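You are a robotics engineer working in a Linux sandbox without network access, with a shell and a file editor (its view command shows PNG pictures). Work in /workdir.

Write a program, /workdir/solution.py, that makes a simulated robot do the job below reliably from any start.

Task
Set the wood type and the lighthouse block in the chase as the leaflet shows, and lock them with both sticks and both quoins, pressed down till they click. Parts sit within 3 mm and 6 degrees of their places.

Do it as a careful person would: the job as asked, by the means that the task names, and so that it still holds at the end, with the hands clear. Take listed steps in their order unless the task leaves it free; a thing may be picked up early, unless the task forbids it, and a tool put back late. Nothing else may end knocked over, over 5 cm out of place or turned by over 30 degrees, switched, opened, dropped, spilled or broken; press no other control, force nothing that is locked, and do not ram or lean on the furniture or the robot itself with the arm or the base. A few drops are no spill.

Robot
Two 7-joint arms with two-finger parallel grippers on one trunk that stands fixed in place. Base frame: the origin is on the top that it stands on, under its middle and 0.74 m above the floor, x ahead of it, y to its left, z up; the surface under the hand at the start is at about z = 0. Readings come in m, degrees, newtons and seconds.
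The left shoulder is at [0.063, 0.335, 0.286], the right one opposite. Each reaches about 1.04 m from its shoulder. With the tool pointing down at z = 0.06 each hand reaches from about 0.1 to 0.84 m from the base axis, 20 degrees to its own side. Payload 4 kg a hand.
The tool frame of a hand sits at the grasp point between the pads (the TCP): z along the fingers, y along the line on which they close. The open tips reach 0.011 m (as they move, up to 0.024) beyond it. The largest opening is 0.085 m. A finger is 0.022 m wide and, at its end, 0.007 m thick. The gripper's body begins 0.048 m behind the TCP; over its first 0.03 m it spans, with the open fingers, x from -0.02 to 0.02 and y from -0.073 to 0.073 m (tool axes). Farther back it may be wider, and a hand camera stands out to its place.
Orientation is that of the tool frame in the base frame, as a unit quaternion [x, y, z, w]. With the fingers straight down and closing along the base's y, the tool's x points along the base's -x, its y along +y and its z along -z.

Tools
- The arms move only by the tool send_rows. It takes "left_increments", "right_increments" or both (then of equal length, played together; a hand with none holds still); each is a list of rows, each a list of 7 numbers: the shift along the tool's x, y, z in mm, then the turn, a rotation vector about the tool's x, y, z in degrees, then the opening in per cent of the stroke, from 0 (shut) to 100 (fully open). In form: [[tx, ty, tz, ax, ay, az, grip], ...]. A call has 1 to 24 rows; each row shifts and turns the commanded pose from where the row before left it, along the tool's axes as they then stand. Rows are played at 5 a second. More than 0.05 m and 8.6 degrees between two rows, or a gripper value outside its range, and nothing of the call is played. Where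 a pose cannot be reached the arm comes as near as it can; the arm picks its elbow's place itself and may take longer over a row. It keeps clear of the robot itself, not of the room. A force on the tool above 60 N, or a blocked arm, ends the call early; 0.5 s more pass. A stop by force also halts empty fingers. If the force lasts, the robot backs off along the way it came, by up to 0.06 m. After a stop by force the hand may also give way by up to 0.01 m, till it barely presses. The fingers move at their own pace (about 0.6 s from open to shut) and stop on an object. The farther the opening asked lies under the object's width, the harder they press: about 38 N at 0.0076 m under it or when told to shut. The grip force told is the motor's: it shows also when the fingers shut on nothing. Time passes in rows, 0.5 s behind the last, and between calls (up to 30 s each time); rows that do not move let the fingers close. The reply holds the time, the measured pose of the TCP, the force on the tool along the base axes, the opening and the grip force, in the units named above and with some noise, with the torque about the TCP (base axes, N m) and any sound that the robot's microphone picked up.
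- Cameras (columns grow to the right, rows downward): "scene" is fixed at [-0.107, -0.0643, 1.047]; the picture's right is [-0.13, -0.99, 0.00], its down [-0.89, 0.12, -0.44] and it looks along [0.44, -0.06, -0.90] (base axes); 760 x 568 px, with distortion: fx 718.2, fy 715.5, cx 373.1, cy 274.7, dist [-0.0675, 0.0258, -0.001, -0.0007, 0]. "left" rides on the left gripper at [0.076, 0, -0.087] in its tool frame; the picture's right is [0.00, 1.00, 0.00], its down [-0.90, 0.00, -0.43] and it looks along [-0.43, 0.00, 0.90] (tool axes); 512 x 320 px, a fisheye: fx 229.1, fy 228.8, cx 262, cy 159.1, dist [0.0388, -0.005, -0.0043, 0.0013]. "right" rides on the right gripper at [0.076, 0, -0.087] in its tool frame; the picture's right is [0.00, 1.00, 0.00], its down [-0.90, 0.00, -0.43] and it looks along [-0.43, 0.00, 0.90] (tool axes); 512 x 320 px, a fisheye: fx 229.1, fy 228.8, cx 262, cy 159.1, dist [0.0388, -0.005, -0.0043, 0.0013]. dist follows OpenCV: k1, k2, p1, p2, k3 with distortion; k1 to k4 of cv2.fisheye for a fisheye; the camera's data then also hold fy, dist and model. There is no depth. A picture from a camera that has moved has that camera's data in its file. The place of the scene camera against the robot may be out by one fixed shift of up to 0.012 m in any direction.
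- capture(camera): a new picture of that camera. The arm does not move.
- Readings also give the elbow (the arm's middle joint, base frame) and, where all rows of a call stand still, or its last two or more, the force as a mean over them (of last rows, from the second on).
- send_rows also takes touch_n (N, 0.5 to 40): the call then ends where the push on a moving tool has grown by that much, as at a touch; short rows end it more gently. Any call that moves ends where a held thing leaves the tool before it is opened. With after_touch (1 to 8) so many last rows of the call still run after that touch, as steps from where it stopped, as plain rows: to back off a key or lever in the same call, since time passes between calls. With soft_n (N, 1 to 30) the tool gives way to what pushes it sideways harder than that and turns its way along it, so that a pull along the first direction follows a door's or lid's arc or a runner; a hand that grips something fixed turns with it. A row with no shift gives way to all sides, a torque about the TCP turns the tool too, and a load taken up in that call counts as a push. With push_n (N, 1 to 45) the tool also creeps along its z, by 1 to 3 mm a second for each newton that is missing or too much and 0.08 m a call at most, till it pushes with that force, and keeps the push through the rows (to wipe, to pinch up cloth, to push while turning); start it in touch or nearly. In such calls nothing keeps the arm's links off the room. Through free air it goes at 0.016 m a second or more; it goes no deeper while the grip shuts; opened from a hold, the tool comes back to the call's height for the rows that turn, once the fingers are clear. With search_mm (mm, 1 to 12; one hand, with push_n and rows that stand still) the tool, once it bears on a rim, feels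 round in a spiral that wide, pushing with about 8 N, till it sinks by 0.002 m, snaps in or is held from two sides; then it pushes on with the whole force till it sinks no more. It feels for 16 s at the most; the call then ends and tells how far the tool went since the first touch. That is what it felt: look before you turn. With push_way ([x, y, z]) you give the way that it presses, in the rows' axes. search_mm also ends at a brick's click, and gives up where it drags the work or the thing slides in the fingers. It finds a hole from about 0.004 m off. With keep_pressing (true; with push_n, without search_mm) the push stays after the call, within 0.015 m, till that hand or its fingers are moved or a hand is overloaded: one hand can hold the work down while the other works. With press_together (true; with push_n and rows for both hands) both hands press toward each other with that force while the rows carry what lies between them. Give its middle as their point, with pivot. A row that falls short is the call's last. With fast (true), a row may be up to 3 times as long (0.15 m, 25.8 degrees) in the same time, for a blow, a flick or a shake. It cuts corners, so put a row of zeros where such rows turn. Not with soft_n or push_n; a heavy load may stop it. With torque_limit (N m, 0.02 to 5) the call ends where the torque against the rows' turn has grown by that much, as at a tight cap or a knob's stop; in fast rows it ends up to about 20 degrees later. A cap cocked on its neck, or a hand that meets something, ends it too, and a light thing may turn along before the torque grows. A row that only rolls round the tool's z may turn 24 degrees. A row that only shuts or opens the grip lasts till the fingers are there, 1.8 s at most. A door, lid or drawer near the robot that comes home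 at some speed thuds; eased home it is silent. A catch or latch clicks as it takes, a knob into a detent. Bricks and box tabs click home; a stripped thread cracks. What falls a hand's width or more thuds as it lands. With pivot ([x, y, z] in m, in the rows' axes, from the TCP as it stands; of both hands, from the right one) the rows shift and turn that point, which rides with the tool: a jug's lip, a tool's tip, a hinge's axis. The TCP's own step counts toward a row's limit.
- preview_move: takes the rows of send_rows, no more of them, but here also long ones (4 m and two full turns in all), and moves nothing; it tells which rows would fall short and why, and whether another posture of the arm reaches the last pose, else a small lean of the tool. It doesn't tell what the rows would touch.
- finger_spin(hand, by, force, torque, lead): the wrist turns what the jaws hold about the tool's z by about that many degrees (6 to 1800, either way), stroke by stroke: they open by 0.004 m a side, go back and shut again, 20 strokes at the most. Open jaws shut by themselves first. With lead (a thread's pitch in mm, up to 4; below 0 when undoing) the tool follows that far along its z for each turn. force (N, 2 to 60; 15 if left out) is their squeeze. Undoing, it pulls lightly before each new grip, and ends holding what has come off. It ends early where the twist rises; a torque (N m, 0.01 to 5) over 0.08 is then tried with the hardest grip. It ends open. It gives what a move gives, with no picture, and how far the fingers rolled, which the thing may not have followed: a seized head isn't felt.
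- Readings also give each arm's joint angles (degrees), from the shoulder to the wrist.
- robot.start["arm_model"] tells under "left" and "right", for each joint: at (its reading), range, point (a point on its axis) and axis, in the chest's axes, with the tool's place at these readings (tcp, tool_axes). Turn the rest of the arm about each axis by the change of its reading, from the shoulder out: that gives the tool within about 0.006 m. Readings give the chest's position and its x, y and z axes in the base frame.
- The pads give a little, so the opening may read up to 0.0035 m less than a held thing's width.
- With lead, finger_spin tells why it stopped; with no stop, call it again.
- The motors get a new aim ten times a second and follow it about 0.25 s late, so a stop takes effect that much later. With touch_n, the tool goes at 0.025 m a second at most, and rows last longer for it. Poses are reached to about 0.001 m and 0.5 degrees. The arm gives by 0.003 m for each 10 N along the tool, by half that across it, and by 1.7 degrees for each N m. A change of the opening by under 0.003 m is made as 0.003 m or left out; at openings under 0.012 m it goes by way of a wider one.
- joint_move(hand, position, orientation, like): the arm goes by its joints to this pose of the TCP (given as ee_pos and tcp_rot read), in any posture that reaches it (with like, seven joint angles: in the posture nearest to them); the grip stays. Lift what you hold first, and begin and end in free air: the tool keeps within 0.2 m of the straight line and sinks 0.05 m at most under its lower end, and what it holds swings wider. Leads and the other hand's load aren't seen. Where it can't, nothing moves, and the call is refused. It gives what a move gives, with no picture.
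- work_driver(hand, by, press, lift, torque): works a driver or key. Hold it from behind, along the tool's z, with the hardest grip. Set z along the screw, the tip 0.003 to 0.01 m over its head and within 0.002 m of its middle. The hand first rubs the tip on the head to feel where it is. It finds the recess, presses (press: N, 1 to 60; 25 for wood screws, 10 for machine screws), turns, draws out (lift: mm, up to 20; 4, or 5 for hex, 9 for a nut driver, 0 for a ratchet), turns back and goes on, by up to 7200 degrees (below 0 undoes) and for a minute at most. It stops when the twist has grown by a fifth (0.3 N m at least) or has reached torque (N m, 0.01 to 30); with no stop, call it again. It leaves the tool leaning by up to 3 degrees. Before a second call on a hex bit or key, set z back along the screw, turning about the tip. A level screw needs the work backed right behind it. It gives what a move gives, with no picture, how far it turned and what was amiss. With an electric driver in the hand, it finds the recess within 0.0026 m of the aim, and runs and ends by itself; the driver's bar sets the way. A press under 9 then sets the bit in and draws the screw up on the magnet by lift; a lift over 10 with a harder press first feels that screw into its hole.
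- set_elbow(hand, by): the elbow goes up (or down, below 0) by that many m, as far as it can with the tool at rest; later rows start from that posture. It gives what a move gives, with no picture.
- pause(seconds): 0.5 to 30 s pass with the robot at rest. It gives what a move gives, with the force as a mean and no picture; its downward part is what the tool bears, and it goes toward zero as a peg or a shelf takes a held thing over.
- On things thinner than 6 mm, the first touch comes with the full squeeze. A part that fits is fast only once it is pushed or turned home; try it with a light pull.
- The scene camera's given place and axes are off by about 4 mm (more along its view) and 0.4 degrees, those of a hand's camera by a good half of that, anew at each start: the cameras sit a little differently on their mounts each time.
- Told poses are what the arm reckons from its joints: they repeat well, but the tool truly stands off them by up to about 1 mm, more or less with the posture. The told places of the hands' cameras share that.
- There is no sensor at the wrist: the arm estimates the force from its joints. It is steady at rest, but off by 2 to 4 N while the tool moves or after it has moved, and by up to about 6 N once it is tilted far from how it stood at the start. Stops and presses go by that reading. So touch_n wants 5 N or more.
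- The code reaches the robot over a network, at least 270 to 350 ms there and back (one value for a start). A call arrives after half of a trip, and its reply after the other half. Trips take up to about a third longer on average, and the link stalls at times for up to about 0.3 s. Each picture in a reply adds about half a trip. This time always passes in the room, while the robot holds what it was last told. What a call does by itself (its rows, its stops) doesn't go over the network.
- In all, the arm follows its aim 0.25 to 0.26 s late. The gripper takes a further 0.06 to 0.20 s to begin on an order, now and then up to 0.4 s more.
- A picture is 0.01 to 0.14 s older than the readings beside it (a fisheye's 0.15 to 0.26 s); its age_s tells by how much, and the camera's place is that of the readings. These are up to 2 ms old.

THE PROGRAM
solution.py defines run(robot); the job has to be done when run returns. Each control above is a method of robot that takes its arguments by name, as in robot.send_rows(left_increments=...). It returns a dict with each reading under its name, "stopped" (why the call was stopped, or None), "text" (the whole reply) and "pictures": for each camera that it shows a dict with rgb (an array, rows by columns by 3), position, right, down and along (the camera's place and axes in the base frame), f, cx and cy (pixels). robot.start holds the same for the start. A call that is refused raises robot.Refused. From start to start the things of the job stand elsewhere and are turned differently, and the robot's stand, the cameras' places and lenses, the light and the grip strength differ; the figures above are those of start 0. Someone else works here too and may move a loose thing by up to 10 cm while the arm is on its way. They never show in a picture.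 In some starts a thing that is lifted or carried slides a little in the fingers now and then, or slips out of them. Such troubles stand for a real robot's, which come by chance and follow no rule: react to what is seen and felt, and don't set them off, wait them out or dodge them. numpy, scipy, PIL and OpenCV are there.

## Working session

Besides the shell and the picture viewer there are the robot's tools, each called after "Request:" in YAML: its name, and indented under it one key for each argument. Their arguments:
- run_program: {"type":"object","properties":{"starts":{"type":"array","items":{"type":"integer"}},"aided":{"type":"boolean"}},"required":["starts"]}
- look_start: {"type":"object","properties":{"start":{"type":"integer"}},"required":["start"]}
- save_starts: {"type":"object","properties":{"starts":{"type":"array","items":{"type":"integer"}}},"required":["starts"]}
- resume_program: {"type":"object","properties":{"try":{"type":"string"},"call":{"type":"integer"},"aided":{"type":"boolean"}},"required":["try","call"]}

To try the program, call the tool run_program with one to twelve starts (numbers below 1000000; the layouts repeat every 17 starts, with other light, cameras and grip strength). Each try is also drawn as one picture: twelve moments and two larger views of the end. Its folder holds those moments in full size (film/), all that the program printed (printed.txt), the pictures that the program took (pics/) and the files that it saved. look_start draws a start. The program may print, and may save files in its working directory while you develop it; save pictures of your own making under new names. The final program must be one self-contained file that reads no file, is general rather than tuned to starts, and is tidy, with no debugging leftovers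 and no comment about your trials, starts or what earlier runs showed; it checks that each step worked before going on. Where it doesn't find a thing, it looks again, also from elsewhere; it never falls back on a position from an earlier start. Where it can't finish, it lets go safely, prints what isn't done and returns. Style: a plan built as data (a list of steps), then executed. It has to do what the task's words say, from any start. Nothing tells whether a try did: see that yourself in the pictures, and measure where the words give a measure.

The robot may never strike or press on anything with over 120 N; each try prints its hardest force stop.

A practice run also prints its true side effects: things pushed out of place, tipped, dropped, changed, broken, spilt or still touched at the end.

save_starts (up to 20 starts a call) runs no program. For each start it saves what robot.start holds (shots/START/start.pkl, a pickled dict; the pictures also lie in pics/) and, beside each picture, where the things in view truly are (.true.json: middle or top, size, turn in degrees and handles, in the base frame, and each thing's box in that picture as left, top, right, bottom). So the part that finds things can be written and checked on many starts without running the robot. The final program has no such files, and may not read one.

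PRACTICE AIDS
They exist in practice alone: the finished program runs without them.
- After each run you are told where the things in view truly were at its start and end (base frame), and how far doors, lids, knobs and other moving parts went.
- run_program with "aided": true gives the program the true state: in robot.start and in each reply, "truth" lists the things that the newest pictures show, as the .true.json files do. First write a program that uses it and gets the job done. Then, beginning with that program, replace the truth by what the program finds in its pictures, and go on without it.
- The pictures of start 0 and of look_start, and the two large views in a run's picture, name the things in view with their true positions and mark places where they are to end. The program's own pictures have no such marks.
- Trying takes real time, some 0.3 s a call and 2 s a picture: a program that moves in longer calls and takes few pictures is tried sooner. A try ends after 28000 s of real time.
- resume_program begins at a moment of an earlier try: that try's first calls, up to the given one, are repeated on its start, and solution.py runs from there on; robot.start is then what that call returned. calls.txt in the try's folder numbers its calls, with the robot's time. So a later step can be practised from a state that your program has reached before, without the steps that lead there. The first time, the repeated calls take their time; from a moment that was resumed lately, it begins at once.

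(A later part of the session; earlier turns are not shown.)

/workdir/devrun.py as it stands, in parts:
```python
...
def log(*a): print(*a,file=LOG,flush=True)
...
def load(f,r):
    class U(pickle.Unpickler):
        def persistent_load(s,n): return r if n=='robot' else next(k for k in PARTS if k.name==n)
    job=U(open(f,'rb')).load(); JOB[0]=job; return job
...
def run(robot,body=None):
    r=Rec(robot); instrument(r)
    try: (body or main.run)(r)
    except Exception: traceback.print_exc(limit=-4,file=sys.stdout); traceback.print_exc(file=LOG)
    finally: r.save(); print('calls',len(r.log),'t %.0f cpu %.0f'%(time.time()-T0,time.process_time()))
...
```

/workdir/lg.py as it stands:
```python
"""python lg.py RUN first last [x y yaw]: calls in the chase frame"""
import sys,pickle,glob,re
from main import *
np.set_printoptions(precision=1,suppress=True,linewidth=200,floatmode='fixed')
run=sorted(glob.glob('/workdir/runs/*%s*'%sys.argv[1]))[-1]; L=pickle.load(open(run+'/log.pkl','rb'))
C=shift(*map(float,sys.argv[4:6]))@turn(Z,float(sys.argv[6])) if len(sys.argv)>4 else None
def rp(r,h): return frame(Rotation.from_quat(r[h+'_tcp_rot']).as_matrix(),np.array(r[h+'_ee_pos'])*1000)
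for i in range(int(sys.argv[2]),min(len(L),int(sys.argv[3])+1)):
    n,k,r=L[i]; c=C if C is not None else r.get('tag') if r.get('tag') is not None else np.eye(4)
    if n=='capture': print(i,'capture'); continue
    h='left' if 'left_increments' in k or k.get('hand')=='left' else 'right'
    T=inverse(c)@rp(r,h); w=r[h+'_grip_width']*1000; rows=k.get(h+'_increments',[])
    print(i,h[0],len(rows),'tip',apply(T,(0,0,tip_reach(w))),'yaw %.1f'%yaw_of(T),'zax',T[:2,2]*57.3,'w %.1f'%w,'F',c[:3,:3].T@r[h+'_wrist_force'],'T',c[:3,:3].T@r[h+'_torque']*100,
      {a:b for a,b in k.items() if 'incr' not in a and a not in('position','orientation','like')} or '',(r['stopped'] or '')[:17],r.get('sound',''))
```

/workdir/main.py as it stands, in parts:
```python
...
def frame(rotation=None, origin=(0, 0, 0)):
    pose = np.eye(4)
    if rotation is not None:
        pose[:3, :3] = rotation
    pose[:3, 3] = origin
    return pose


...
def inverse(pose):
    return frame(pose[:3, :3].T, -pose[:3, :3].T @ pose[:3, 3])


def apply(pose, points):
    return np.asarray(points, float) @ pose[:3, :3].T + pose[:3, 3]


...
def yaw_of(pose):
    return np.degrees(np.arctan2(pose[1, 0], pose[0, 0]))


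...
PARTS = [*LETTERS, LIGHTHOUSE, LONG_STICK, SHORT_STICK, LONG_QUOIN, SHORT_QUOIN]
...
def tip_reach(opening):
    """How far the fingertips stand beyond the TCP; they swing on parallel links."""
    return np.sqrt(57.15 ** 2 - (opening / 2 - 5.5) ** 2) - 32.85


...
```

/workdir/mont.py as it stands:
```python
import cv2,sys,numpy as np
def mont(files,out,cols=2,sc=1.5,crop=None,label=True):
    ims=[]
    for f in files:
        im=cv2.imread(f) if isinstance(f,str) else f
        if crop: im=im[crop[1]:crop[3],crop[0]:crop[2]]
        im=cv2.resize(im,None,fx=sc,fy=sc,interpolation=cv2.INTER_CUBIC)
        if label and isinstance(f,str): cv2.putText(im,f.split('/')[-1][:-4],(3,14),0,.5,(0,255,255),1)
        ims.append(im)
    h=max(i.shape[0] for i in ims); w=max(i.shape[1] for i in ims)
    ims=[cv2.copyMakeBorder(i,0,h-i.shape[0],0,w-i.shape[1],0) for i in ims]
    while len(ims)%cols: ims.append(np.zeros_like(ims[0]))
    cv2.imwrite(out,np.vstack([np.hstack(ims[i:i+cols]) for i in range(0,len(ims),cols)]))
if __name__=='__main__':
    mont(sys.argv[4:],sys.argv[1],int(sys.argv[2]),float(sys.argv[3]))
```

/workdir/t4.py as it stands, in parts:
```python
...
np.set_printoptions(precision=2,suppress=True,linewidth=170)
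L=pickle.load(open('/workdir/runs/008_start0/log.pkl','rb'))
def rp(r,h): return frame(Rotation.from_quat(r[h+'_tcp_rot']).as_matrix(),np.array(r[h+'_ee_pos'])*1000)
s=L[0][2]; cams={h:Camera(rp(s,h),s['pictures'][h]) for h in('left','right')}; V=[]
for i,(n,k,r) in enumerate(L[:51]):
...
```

```bash
cd /workdir && R=runs/008_start0/pics; ls $R | grep png | tr '\n' ' ' | cut -c1-1500; python mont.py v/a.png 3 1.2 $R/128_left.png $R/139_left.png $R/142_left.png $R/150_left.png $R/328_left.png $R/414_right.png; python lg.py 008 137 156 345 -117 -105 2>&1 | cut -c1-130
```

```text
000_left.png 000_right.png 000_scene.png 008_left.png 010_left.png 013_left.png 015_left.png 017_left.png 021_right.png 024_right.png 026_right.png 028_right.png 031_right.png 037_right.png 040_right.png 043_right.png 046_right.png 048_right.png 054_left.png 057_left.png 060_left.png 064_left.png 066_left.png 069_left.png 076_right.png 083_right.png 091_right.png 099_right.png 105_right.png 118_right.png 124_left.png 127_left.png 135_left.png 147_left.png 149_left.png 152_left.png 158_left.png 171_left.png 173_left.png 176_left.png 183_left.png 185_left.png 192_left.png 194_left.png 196_left.png 200_left.png 203_left.png 207_left.png 212_left.png 219_left.png 221_left.png 224_left.png 227_left.png 231_left.png 236_left.png 242_left.png 245_left.png 250_left.png 262_left.png 264_left.png 266_left.png 274_left.png 289_left.png 292_left.png 297_right.png 308_left.png 310_left.png 312_left.png 314_left.png 316_left.png 318_left.png 320_left.png 323_right.png 325_right.png 328_right.png 330_right.png 332_right.png 335_left.png 337_left.png 340_left.png 346_left.png 352_left.png 354_left.png 359_left.png 375_left.png 377_left.png 379_left.png 390_left.png 392_left.png 394_left.png 399_left.png 415_left.png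 417_left.png 420_left.png 430_left.png 435_right.png 437_right.png 443_right.png 455_right.png 457_right.png 459_right.png 465_right.png 481_right.png 485_right.png 488_right.png 490_right.png 493_right.png 495_right.png 
137 l 4 tip [16.9 34.6 47.4] yaw -0.1 zax [-0.0 -0.3] w 12.8 F [0.2 0.1 0.6] T [ -8.8   1.8 -14.0]   
138 l 7 tip [-43.0  31.1  65.7] yaw 4.9 zax [-0.0 -0.4] w 12.8 F [-0.1  1.1  1.7] T [-20.0  -6.4 -14.0]   
139 capture
140 l 7 tip [-41.9  31.1  69.7] yaw 4.9 zax [-0.0 -0.4] w 12.8 F [-0.3 -0.2  0.2] T [-14.7 -18.4 -19.0]   
141 capture
142 l 24 tip [-0.5 26.0 74.3] yaw 101.7 zax [ 8.7 -3.4] w 12.8 F [-0.6  0.8  0.8] T [-18.5 -12.2  -4.0]   
143 l 19 tip [26.0 27.7 77.6] yaw 165.0 zax [14.5 -4.3] w 12.8 F [-0.7  1.0  0.7] T [-24.3   1.8 -17.0]   
144 capture
145 l 9 tip [35.9 33.1 47.4] yaw -180.0 zax [ 0.2 -0.5] w 12.8 F [-0.8  0.3 -0.7] T [-18.5 -23.6  -2.0]   
146 l 8 tip [35.7 32.2  8.1] yaw -180.0 zax [ 0.2 -0.6] w 12.8 F [0.8 1.2 2.1] T [-32.0  11.1  17.0] {'touch_n': 9}  
147 l 11 tip [16.5 32.2  8.7] yaw -180.0 zax [ 0.4 -0.6] w 12.8 F [ 2.7  0.9 -0.3] T [-24.2 -17.9 -12.0] {'touch_n': 11}  
148 l 4 tip [17.3 33.1 47.1] yaw -180.0 zax [ 0.2 -0.5] w 12.8 F [0.5 1.0 0.0] T [-8.8  5.9 -6.0]   
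149 l 7 tip [29.4 37.9 65.6] yaw -175.1 zax [ 0.2 -0.5] w 12.8 F [0.2 1.2 0.1] T [-12.7 -10.6  -5.0]   
150 capture
151 l 7 tip [27.9 37.6 69.6] yaw -175.1 zax [ 0.2 -0.5] w 12.8 F [ 0.2 -0.4 -0.3] T [-5.5 -6.6 -1.0]   
152 capture
153 l 6 tip [19.5 32.3 47.0] yaw -180.0 zax [ 0.2 -0.5] w 12.8 F [-0.2 -0.7  0.1] T [ 7.2 -7.4  4.0]   
154 l 8 tip [19.3 32.3  7.5] yaw -180.0 zax [ 0.2 -0.5] w 12.8 F [-0.3  0.6  1.3] T [-14.9 -10.2   9.0] {'touch_n': 9}  
155 l 3 tip [16.2 31.4  7.8] yaw 179.9 zax [ 0.4 -0.4] w 12.8 F [2.7 1.8 0.1] T [-25.1  -6.7   0.0] {'touch_n': 11}  
156 l 4 tip [17.3 32.2 47.1] yaw -180.0 zax [ 0.2 -0.5] w 12.8 F [-0.9  0.8 -0.8] T [-11.6 -14.5   1.0]   [ WARN:0@0.014] global loadsave.cpp:275 findDecoder imread_('runs/008_start0/pics/128_left.png'): can't open/read file: check file path/integrity
Traceback (most recent call last):
  File "/workdir/mont.py", line 15, in <module>
    mont(sys.argv[4:],sys.argv[1],int(sys.argv[2]),float(sys.argv[3]))
    ~~~~^^^^^^^^^^^^^^^^^^^^^^^^^^^^^^^^^^^^^^^^^^^^^^^^^^^^^^^^^^^^^^
  File "/workdir/mont.py", line 7, in mont
    im=cv2.resize(im,None,fx=sc,fy=sc,interpolation=cv2.INTER_CUBIC)
cv2.error: OpenCV(4.12.0) /io/opencv/modules/imgproc/src/resize.cpp:4208: error: (-215:Assertion failed) !ssize.empty() in function 'resize'
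```

View /workdir/v/a.png

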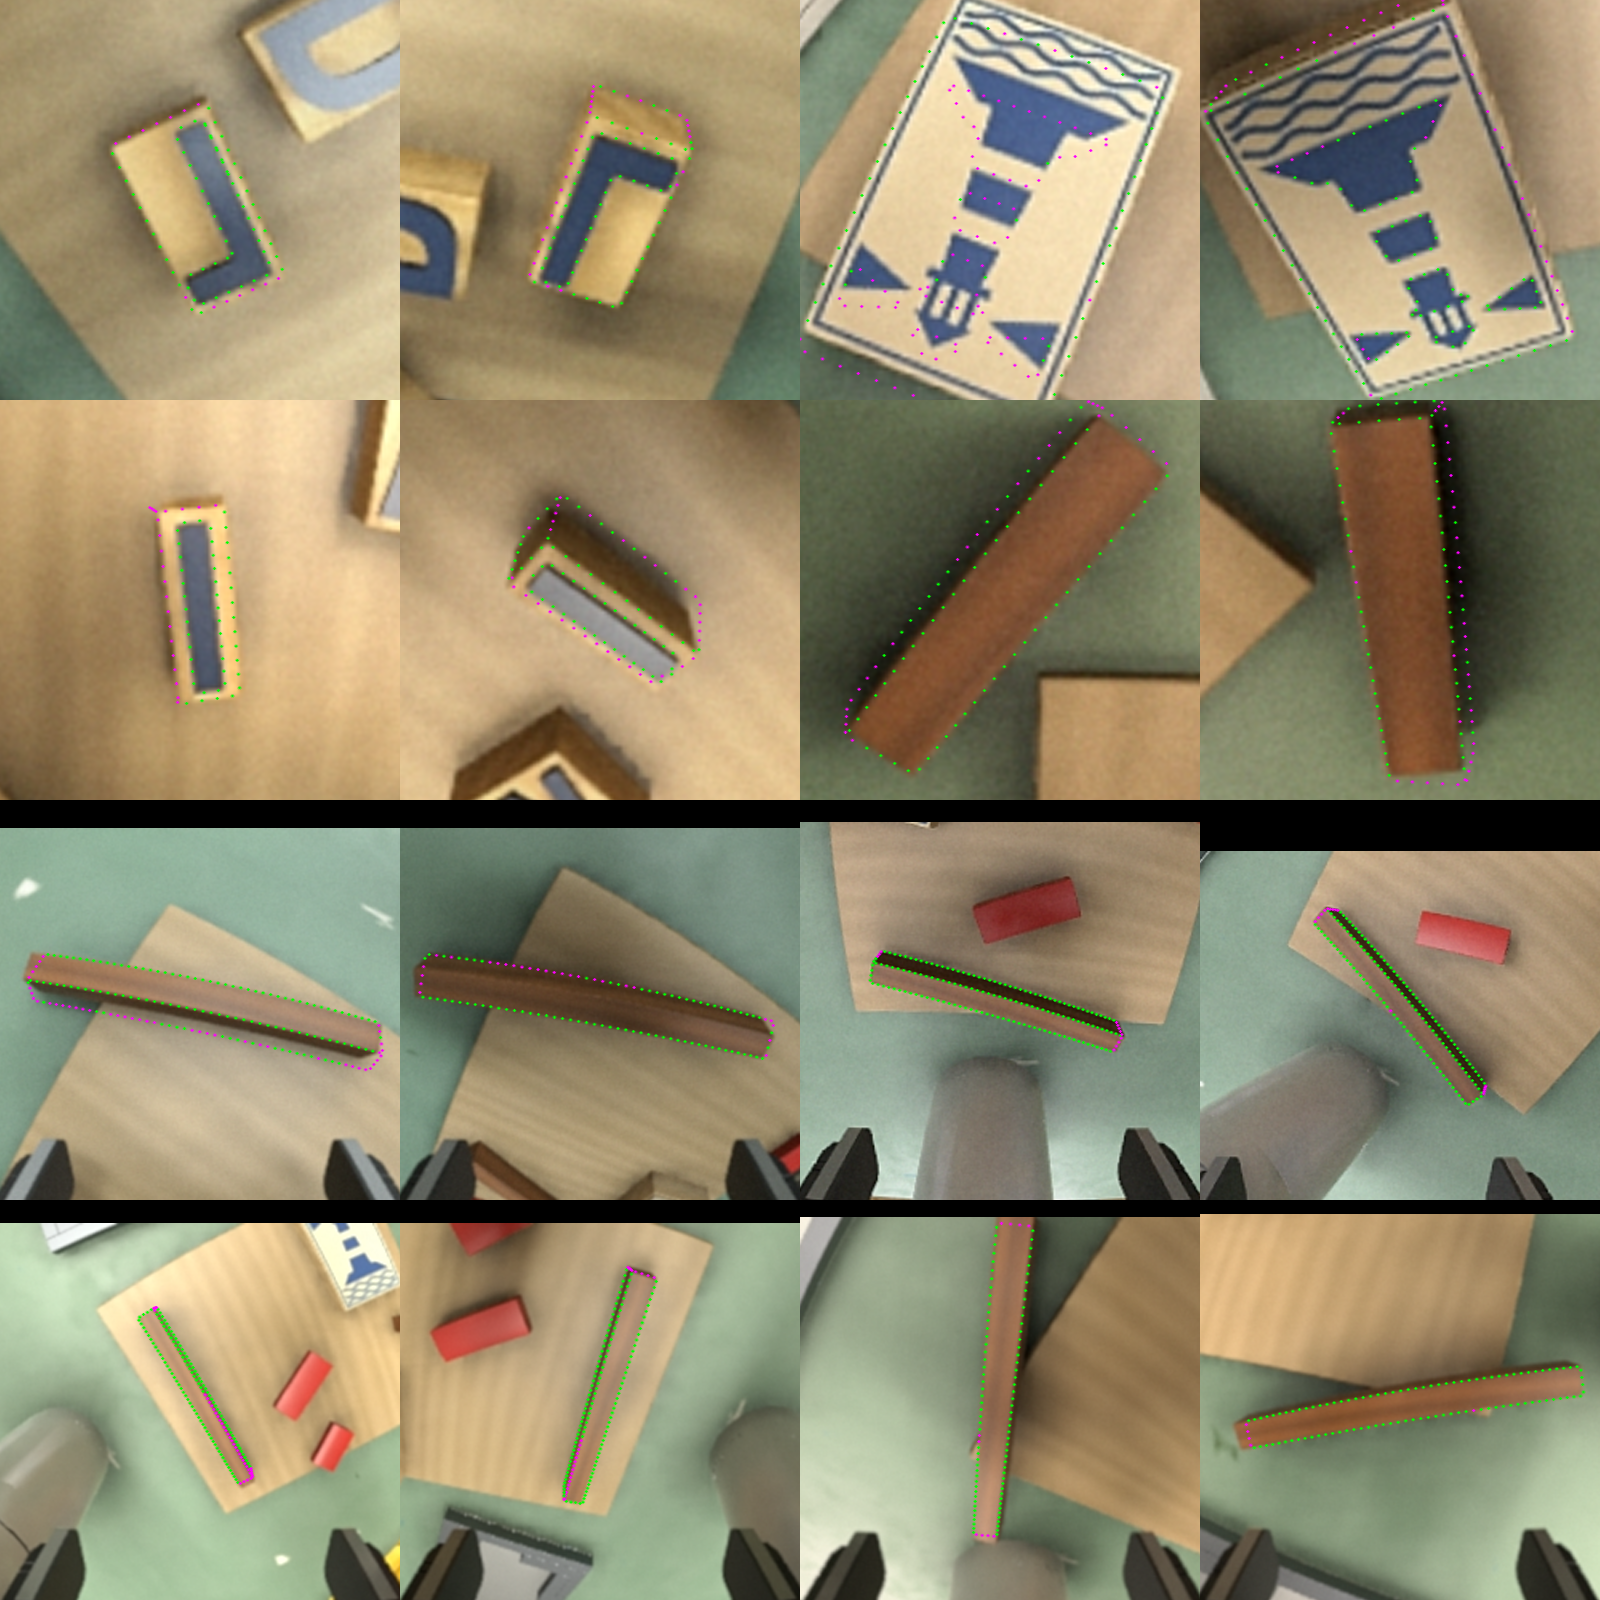

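```bash
cd /workdir && cat > pic.py <<'E'
"""python pic.py RUN cols scale idx...: montage of logged captures -> v/a.png (idx are call numbers of trace.txt)"""
import sys,pickle,glob,cv2,os
from mont import mont
run=sorted(glob.glob('/workdir/runs/*%s*'%sys.argv[1]))[-1]; L=pickle.load(open(run+'/log.pkl','rb')); B=L[0][1].get('base',0); ims=[]
for i in map(int,sys.argv[4:]):
    while L[i-B][0]!='capture': i+=1
    im=next(iter(L[i-B][2]['pictures'].values()))['rgb'][...,::-1].copy(); cv2.putText(im,str(i),(3,14),0,.5,(0,255,255),1); ims.append(im)
mont(ims,'/workdir/v/a.png',int(sys.argv[2]),float(sys.argv[3]))
E
python pic.py 008 3 1.0 128 139 141 150 328 414
```

```text
(no output)
```

View /workdir/v/a.png

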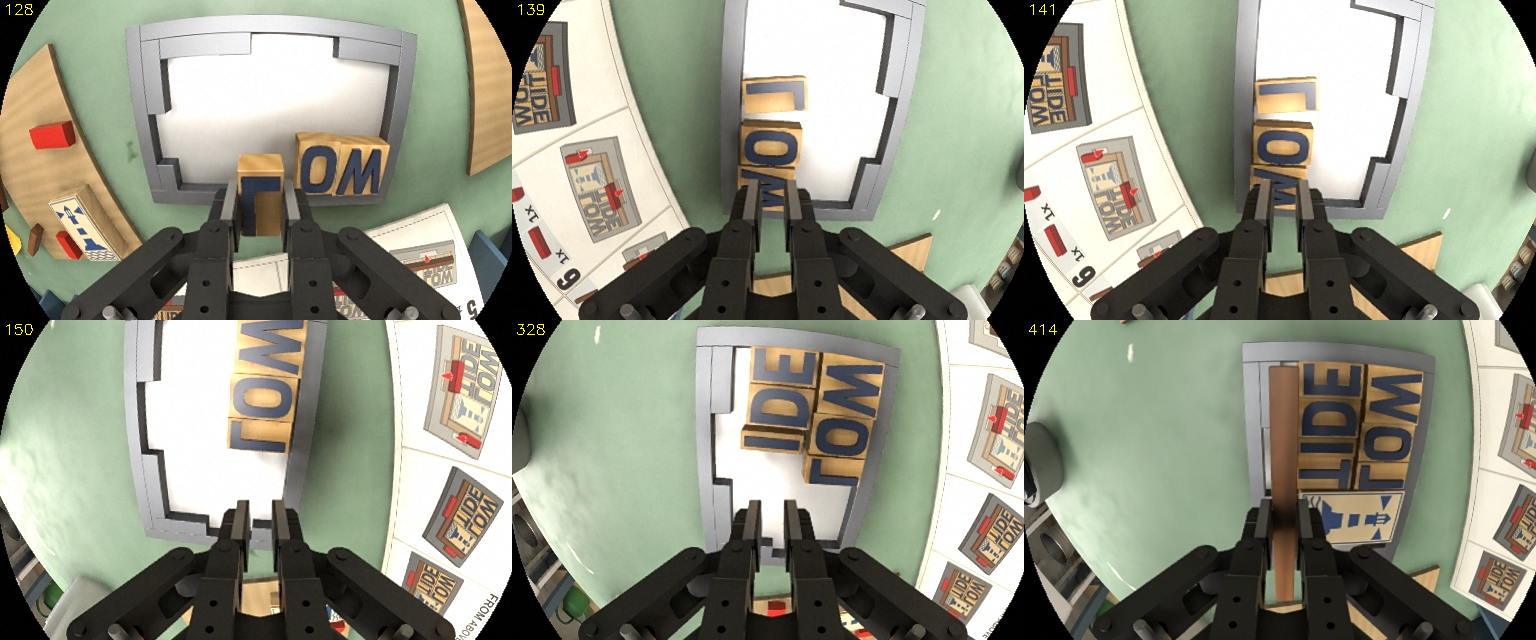

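```bash
cd /workdir && cat > lg.py <<'E'
"""python lg.py RUN first last: calls in the program's chase frame"""
import sys,pickle,glob,re
from main import *
np.set_printoptions(precision=1,suppress=True,linewidth=200,floatmode='fixed')
run='/workdir/rp' if sys.argv[1]=='rp' else sorted(glob.glob('/workdir/runs/*%s*'%sys.argv[1]))[-1]; L=pickle.load(open(run+'/log.pkl','rb')); B=L[0][1].get('base',0)
def rp(r,h): return frame(Rotation.from_quat(r[h+'_tcp_rot']).as_matrix(),np.array(r[h+'_ee_pos'])*1000)
K={k.name:k for k in PARTS}
for i in range(int(sys.argv[2]),min(len(L)+B,int(sys.argv[3])+1)):
    n,k,r=L[i-B]; t=r['tag']; c=t['chase'] if t and t['chase'] is not None and len(sys.argv)<5 else np.eye(4)
    if n=='capture': print(i,'capture'); continue
    h='left' if 'left_increments' in k or k.get('hand')=='left' else 'right'
    T=inverse(c)@rp(r,h); w=r[h+'_grip_width']*1000; rows=k.get(h+'_increments',[]); s=''
    if t and h in t['held']:
        nme,g=t['held'][h]; s='part %s'%((T@g)[:3,3]-(K[nme].place[:3,3] if len(sys.argv)<5 else 0))
    print(i,h[0],len(rows),'tip',apply(T,(0,0,tip_reach(w))),s,'y%.0f'%yaw_of(T),'zx',T[:2,2]*57.3,'w%.1f'%w,'F',c[:3,:3].T@r[h+'_wrist_force'],
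      ' '.join('%s=%s'%(a[:5],b) for a,b in k.items() if 'incr' not in a and a not in('position','orientation','like')),(r['stopped'] or '')[:17],*[l for l in r['text'].split('\n') if re.search('sound|click|heard',l)])
E
sed -i "s/    r=Rec(robot); instrument(r)/    r=Rec(robot); r.log[0][1]['base']=BASE[0]; instrument(r)/" devrun.py
python lg.py rp 106 116;  python lg.py rp 231 245; python lg.py rp 413 423; python - <<'E'
import pickle
from main import *
L=pickle.load(open('/workdir/rp/log.pkl','rb'))
for i in(86,110,131,213,235,316,354,395,418): t=L[i][2]['tag']; print(i,t['chase'][:3,3].round(1),round(yaw_of(t['chase']),2),[g[:3,3].round(1) for n,g in t['held'].values()])
E
```

```text
106 l 1 tip [-17.1  31.5  58.4] part [15.7 -4.7 48.1] y-90 zx [-0.1 -0.2] w30.1 F [-1.5  0.5  0.1]  
107 capture
108 l 2 tip [-16.3  31.3  37.3] part [16.2 -4.7 25.8] y-90 zx [-0.2  0.8] w30.1 F [-0.6  1.5  1.1]  
109 l 7 tip [-16.2  31.6  10.8] part [16.3 -4.4 -0.7] y-90 zx [-0.2  0.7] w30.1 F [-1.0  0.2  1.3] touch=9 
110 l 3 tip [-16.8  35.4  11.0] part [15.6 -0.6 -0.5] y-90 zx [-0.2  0.7] w30.1 F [-0.3  0.2  1.6] touch=16 
111 l 1 tip [-16.9  35.6  11.5]  y-90 zx [-0.2  0.7] w33.6 F [0.6 0.6 0.4]  
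112 l 7 tip [-17.0  35.5  57.2]  y-90 zx [-0.2  0.8] w33.6 F [-0.7  0.0 -0.1]  
113 l 16 tip [11.6 33.8 47.4]  y0 zx [ 0.0 -0.2] w12.8 F [-0.7  0.6 -0.0]  
114 l 8 tip [12.0 33.1  8.0]  y0 zx [ 0.0 -0.2] w12.8 F [-0.7  1.4  1.4] touch=9 
115 l 11 tip [-7.4 33.5  8.6]  y0 zx [ 0.1 -0.2] w12.8 F [ 2.0  0.4 -0.2] touch=11 
116 l 4 tip [-6.3 33.2 47.3]  y0 zx [ 0.0 -0.2] w12.8 F [-0.2  0.3  0.4]  
231 l 11 tip [-34.4 -14.5  61.2] part [15.4 -5.0 49.7] y-90 zx [0.5 0.1] w28.0 F [-0.9  0.1 -0.0]  
232 capture
233 l 2 tip [-34.1 -14.8  40.6] part [15.7 -5.0 27.7] y-90 zx [0.4 0.5] w28.0 F [0.3 0.3 2.1]  
234 l 7 tip [-34.2 -15.2  14.9] part [15.5 -5.4  2.0] y-90 zx [0.5 0.5] w28.0 F [-0.4  0.4  0.6] touch=9 
235 l 2 tip [-34.5 -13.1  14.6] part [15.2 -3.3  1.7] y-90 zx [0.5 0.5] w28.0 F [-0.2  0.7  1.3] touch=16 
236 l 1 tip [-34.5 -13.2  14.9]  y-90 zx [0.5 0.5] w31.7 F [-0.4  0.3  1.4]  
237 l 7 tip [-34.4 -12.7  60.7]  y-90 zx [0.5 0.6] w31.7 F [-1.0 -0.2  0.3]  
238 l 6 tip [-36.6 -50.9  49.1]  y-90 zx [ 0.3 -0.4] w0.0 F [0.4 0.1 1.1]  
239 l 6 tip [-36.1 -52.2  23.3]  y-90 zx [ 0.2 -0.4] w0.0 F [0.8 0.0 1.1] touch=9 
240 l 5 tip [-36.2 -43.2  23.2]  y-90 zx [ 0.3 -0.5] w0.0 F [0.2 0.5 1.4] touch=11 
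241 l 3 tip [-35.7 -45.3  49.8]  y-90 zx [ 0.3 -0.4] w0.0 F [-0.3  0.8 -0.3]  
242 l 16 tip [ -6.4 -10.7  49.1]  y-0 zx [-0.0 -0.6] w12.8 F [-1.0  0.5  1.0]  
243 l 8 tip [ -7.2 -10.8   9.3]  y-0 zx [-0.0 -0.6] w12.8 F [-0.1  0.7  0.5] touch=9 
244 l 11 tip [-25.7 -11.2   9.6]  y-0 zx [ 0.1 -0.4] w12.8 F [2.9 0.6 1.4] touch=11 
245 l 4 tip [-24.0 -10.0  48.7]  y-0 zx [ 0.1 -0.4] w12.8 F [-0.1  0.2 -0.0]  
413 r 1 tip [ -2.2 -43.3  67.2] part [ 3.9 -5.0 48.1] y180 zx [ 0.0 -0.3] w14.1 F [-0.9  0.8 -0.9]  
414 capture
415 r 2 tip [ -1.7 -43.9  46.1] part [ 3.8 -5.4 26.6] y180 zx [ 1.1 -0.1] w14.1 F [-0.8  1.8  0.4]  
416 r 3 tip [ -2.1 -43.1  35.4] part [ 3.4 -4.6 15.9] y180 zx [ 1.1 -0.3] w14.1 F [-1.0  1.9 -0.1] touch=9 
417 r 4 tip [ -1.7 -38.1  34.6] part [ 3.8  0.4 15.1] y180 zx [ 1.1 -0.3] w14.1 F [-1.3  1.1 -1.0] touch=16 
418 r 2 tip [ -2.6 -37.9  32.7] part [ 3.0  0.7 13.3] y180 zx [ 3.2 -0.0] w14.1 F [-0.8  1.1  0.5] touch=16 
419 r 3 tip [ -6.4 -37.6  32.4] part [-0.8  0.9 13.0] y180 zx [ 3.2 -0.2] w14.1 F [-0.7  0.4 -0.7] touch=16 
420 r 3 tip [ -5.7 -37.7  30.2] part [-0.1  0.8 10.7] y180 zx [ 1.3 -0.2] w14.1 F [-1.0 -0.6  2.4] touch=16 
421 r 1 tip [ -5.7 -37.7  30.1] part [-0.1  0.8 10.6] y180 zx [ 1.3 -0.2] w14.1 F [-1.0 -0.7  2.5] touch=16 
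422 r 1 tip [ -5.6 -37.4  29.5]  y180 zx [ 0.8 -0.2] w20.8 F [-0.7  0.7  0.5]  
423 r 7 tip [ -4.6 -38.1  74.6]  y180 zx [ 0.8 -0.1] w20.8 F [-1.0  1.3 -1.2]  
86 [ 3.449e+02 -1.177e+02 -1.000e-01] -105.16 []
110 [ 3.449e+02 -1.178e+02 -2.000e-01] -105.17 [array([ 0.6,  0.3, 17.5])]
131 [ 3.448e+02 -1.180e+02 -2.000e-01] -105.0 [array([ 1.2,  0.3, 18. ])]
213 [ 3.442e+02 -1.174e+02 -1.000e-01] -104.76 [array([-0.7,  0.1, 18.9])]
235 [ 3.439e+02 -1.173e+02 -1.000e-01] -104.96 [array([-1. ,  0. , 19.1])]
316 [ 3.441e+02 -1.175e+02 -1.000e-01] -104.93 [array([-0. ,  0.1, 20. ])]
354 [ 3.440e+02 -1.175e+02 -1.000e-01] -104.98 [array([ 1.8,  0.1, 18.9])]
395 [ 3.452e+02 -1.177e+02 -1.000e-01] -104.96 [array([-0.9, -0.2, 27.3])]
418 [ 344.8 -119.    -0. ] -105.09 [array([ 0.6,  0.2, 28.2])]
```

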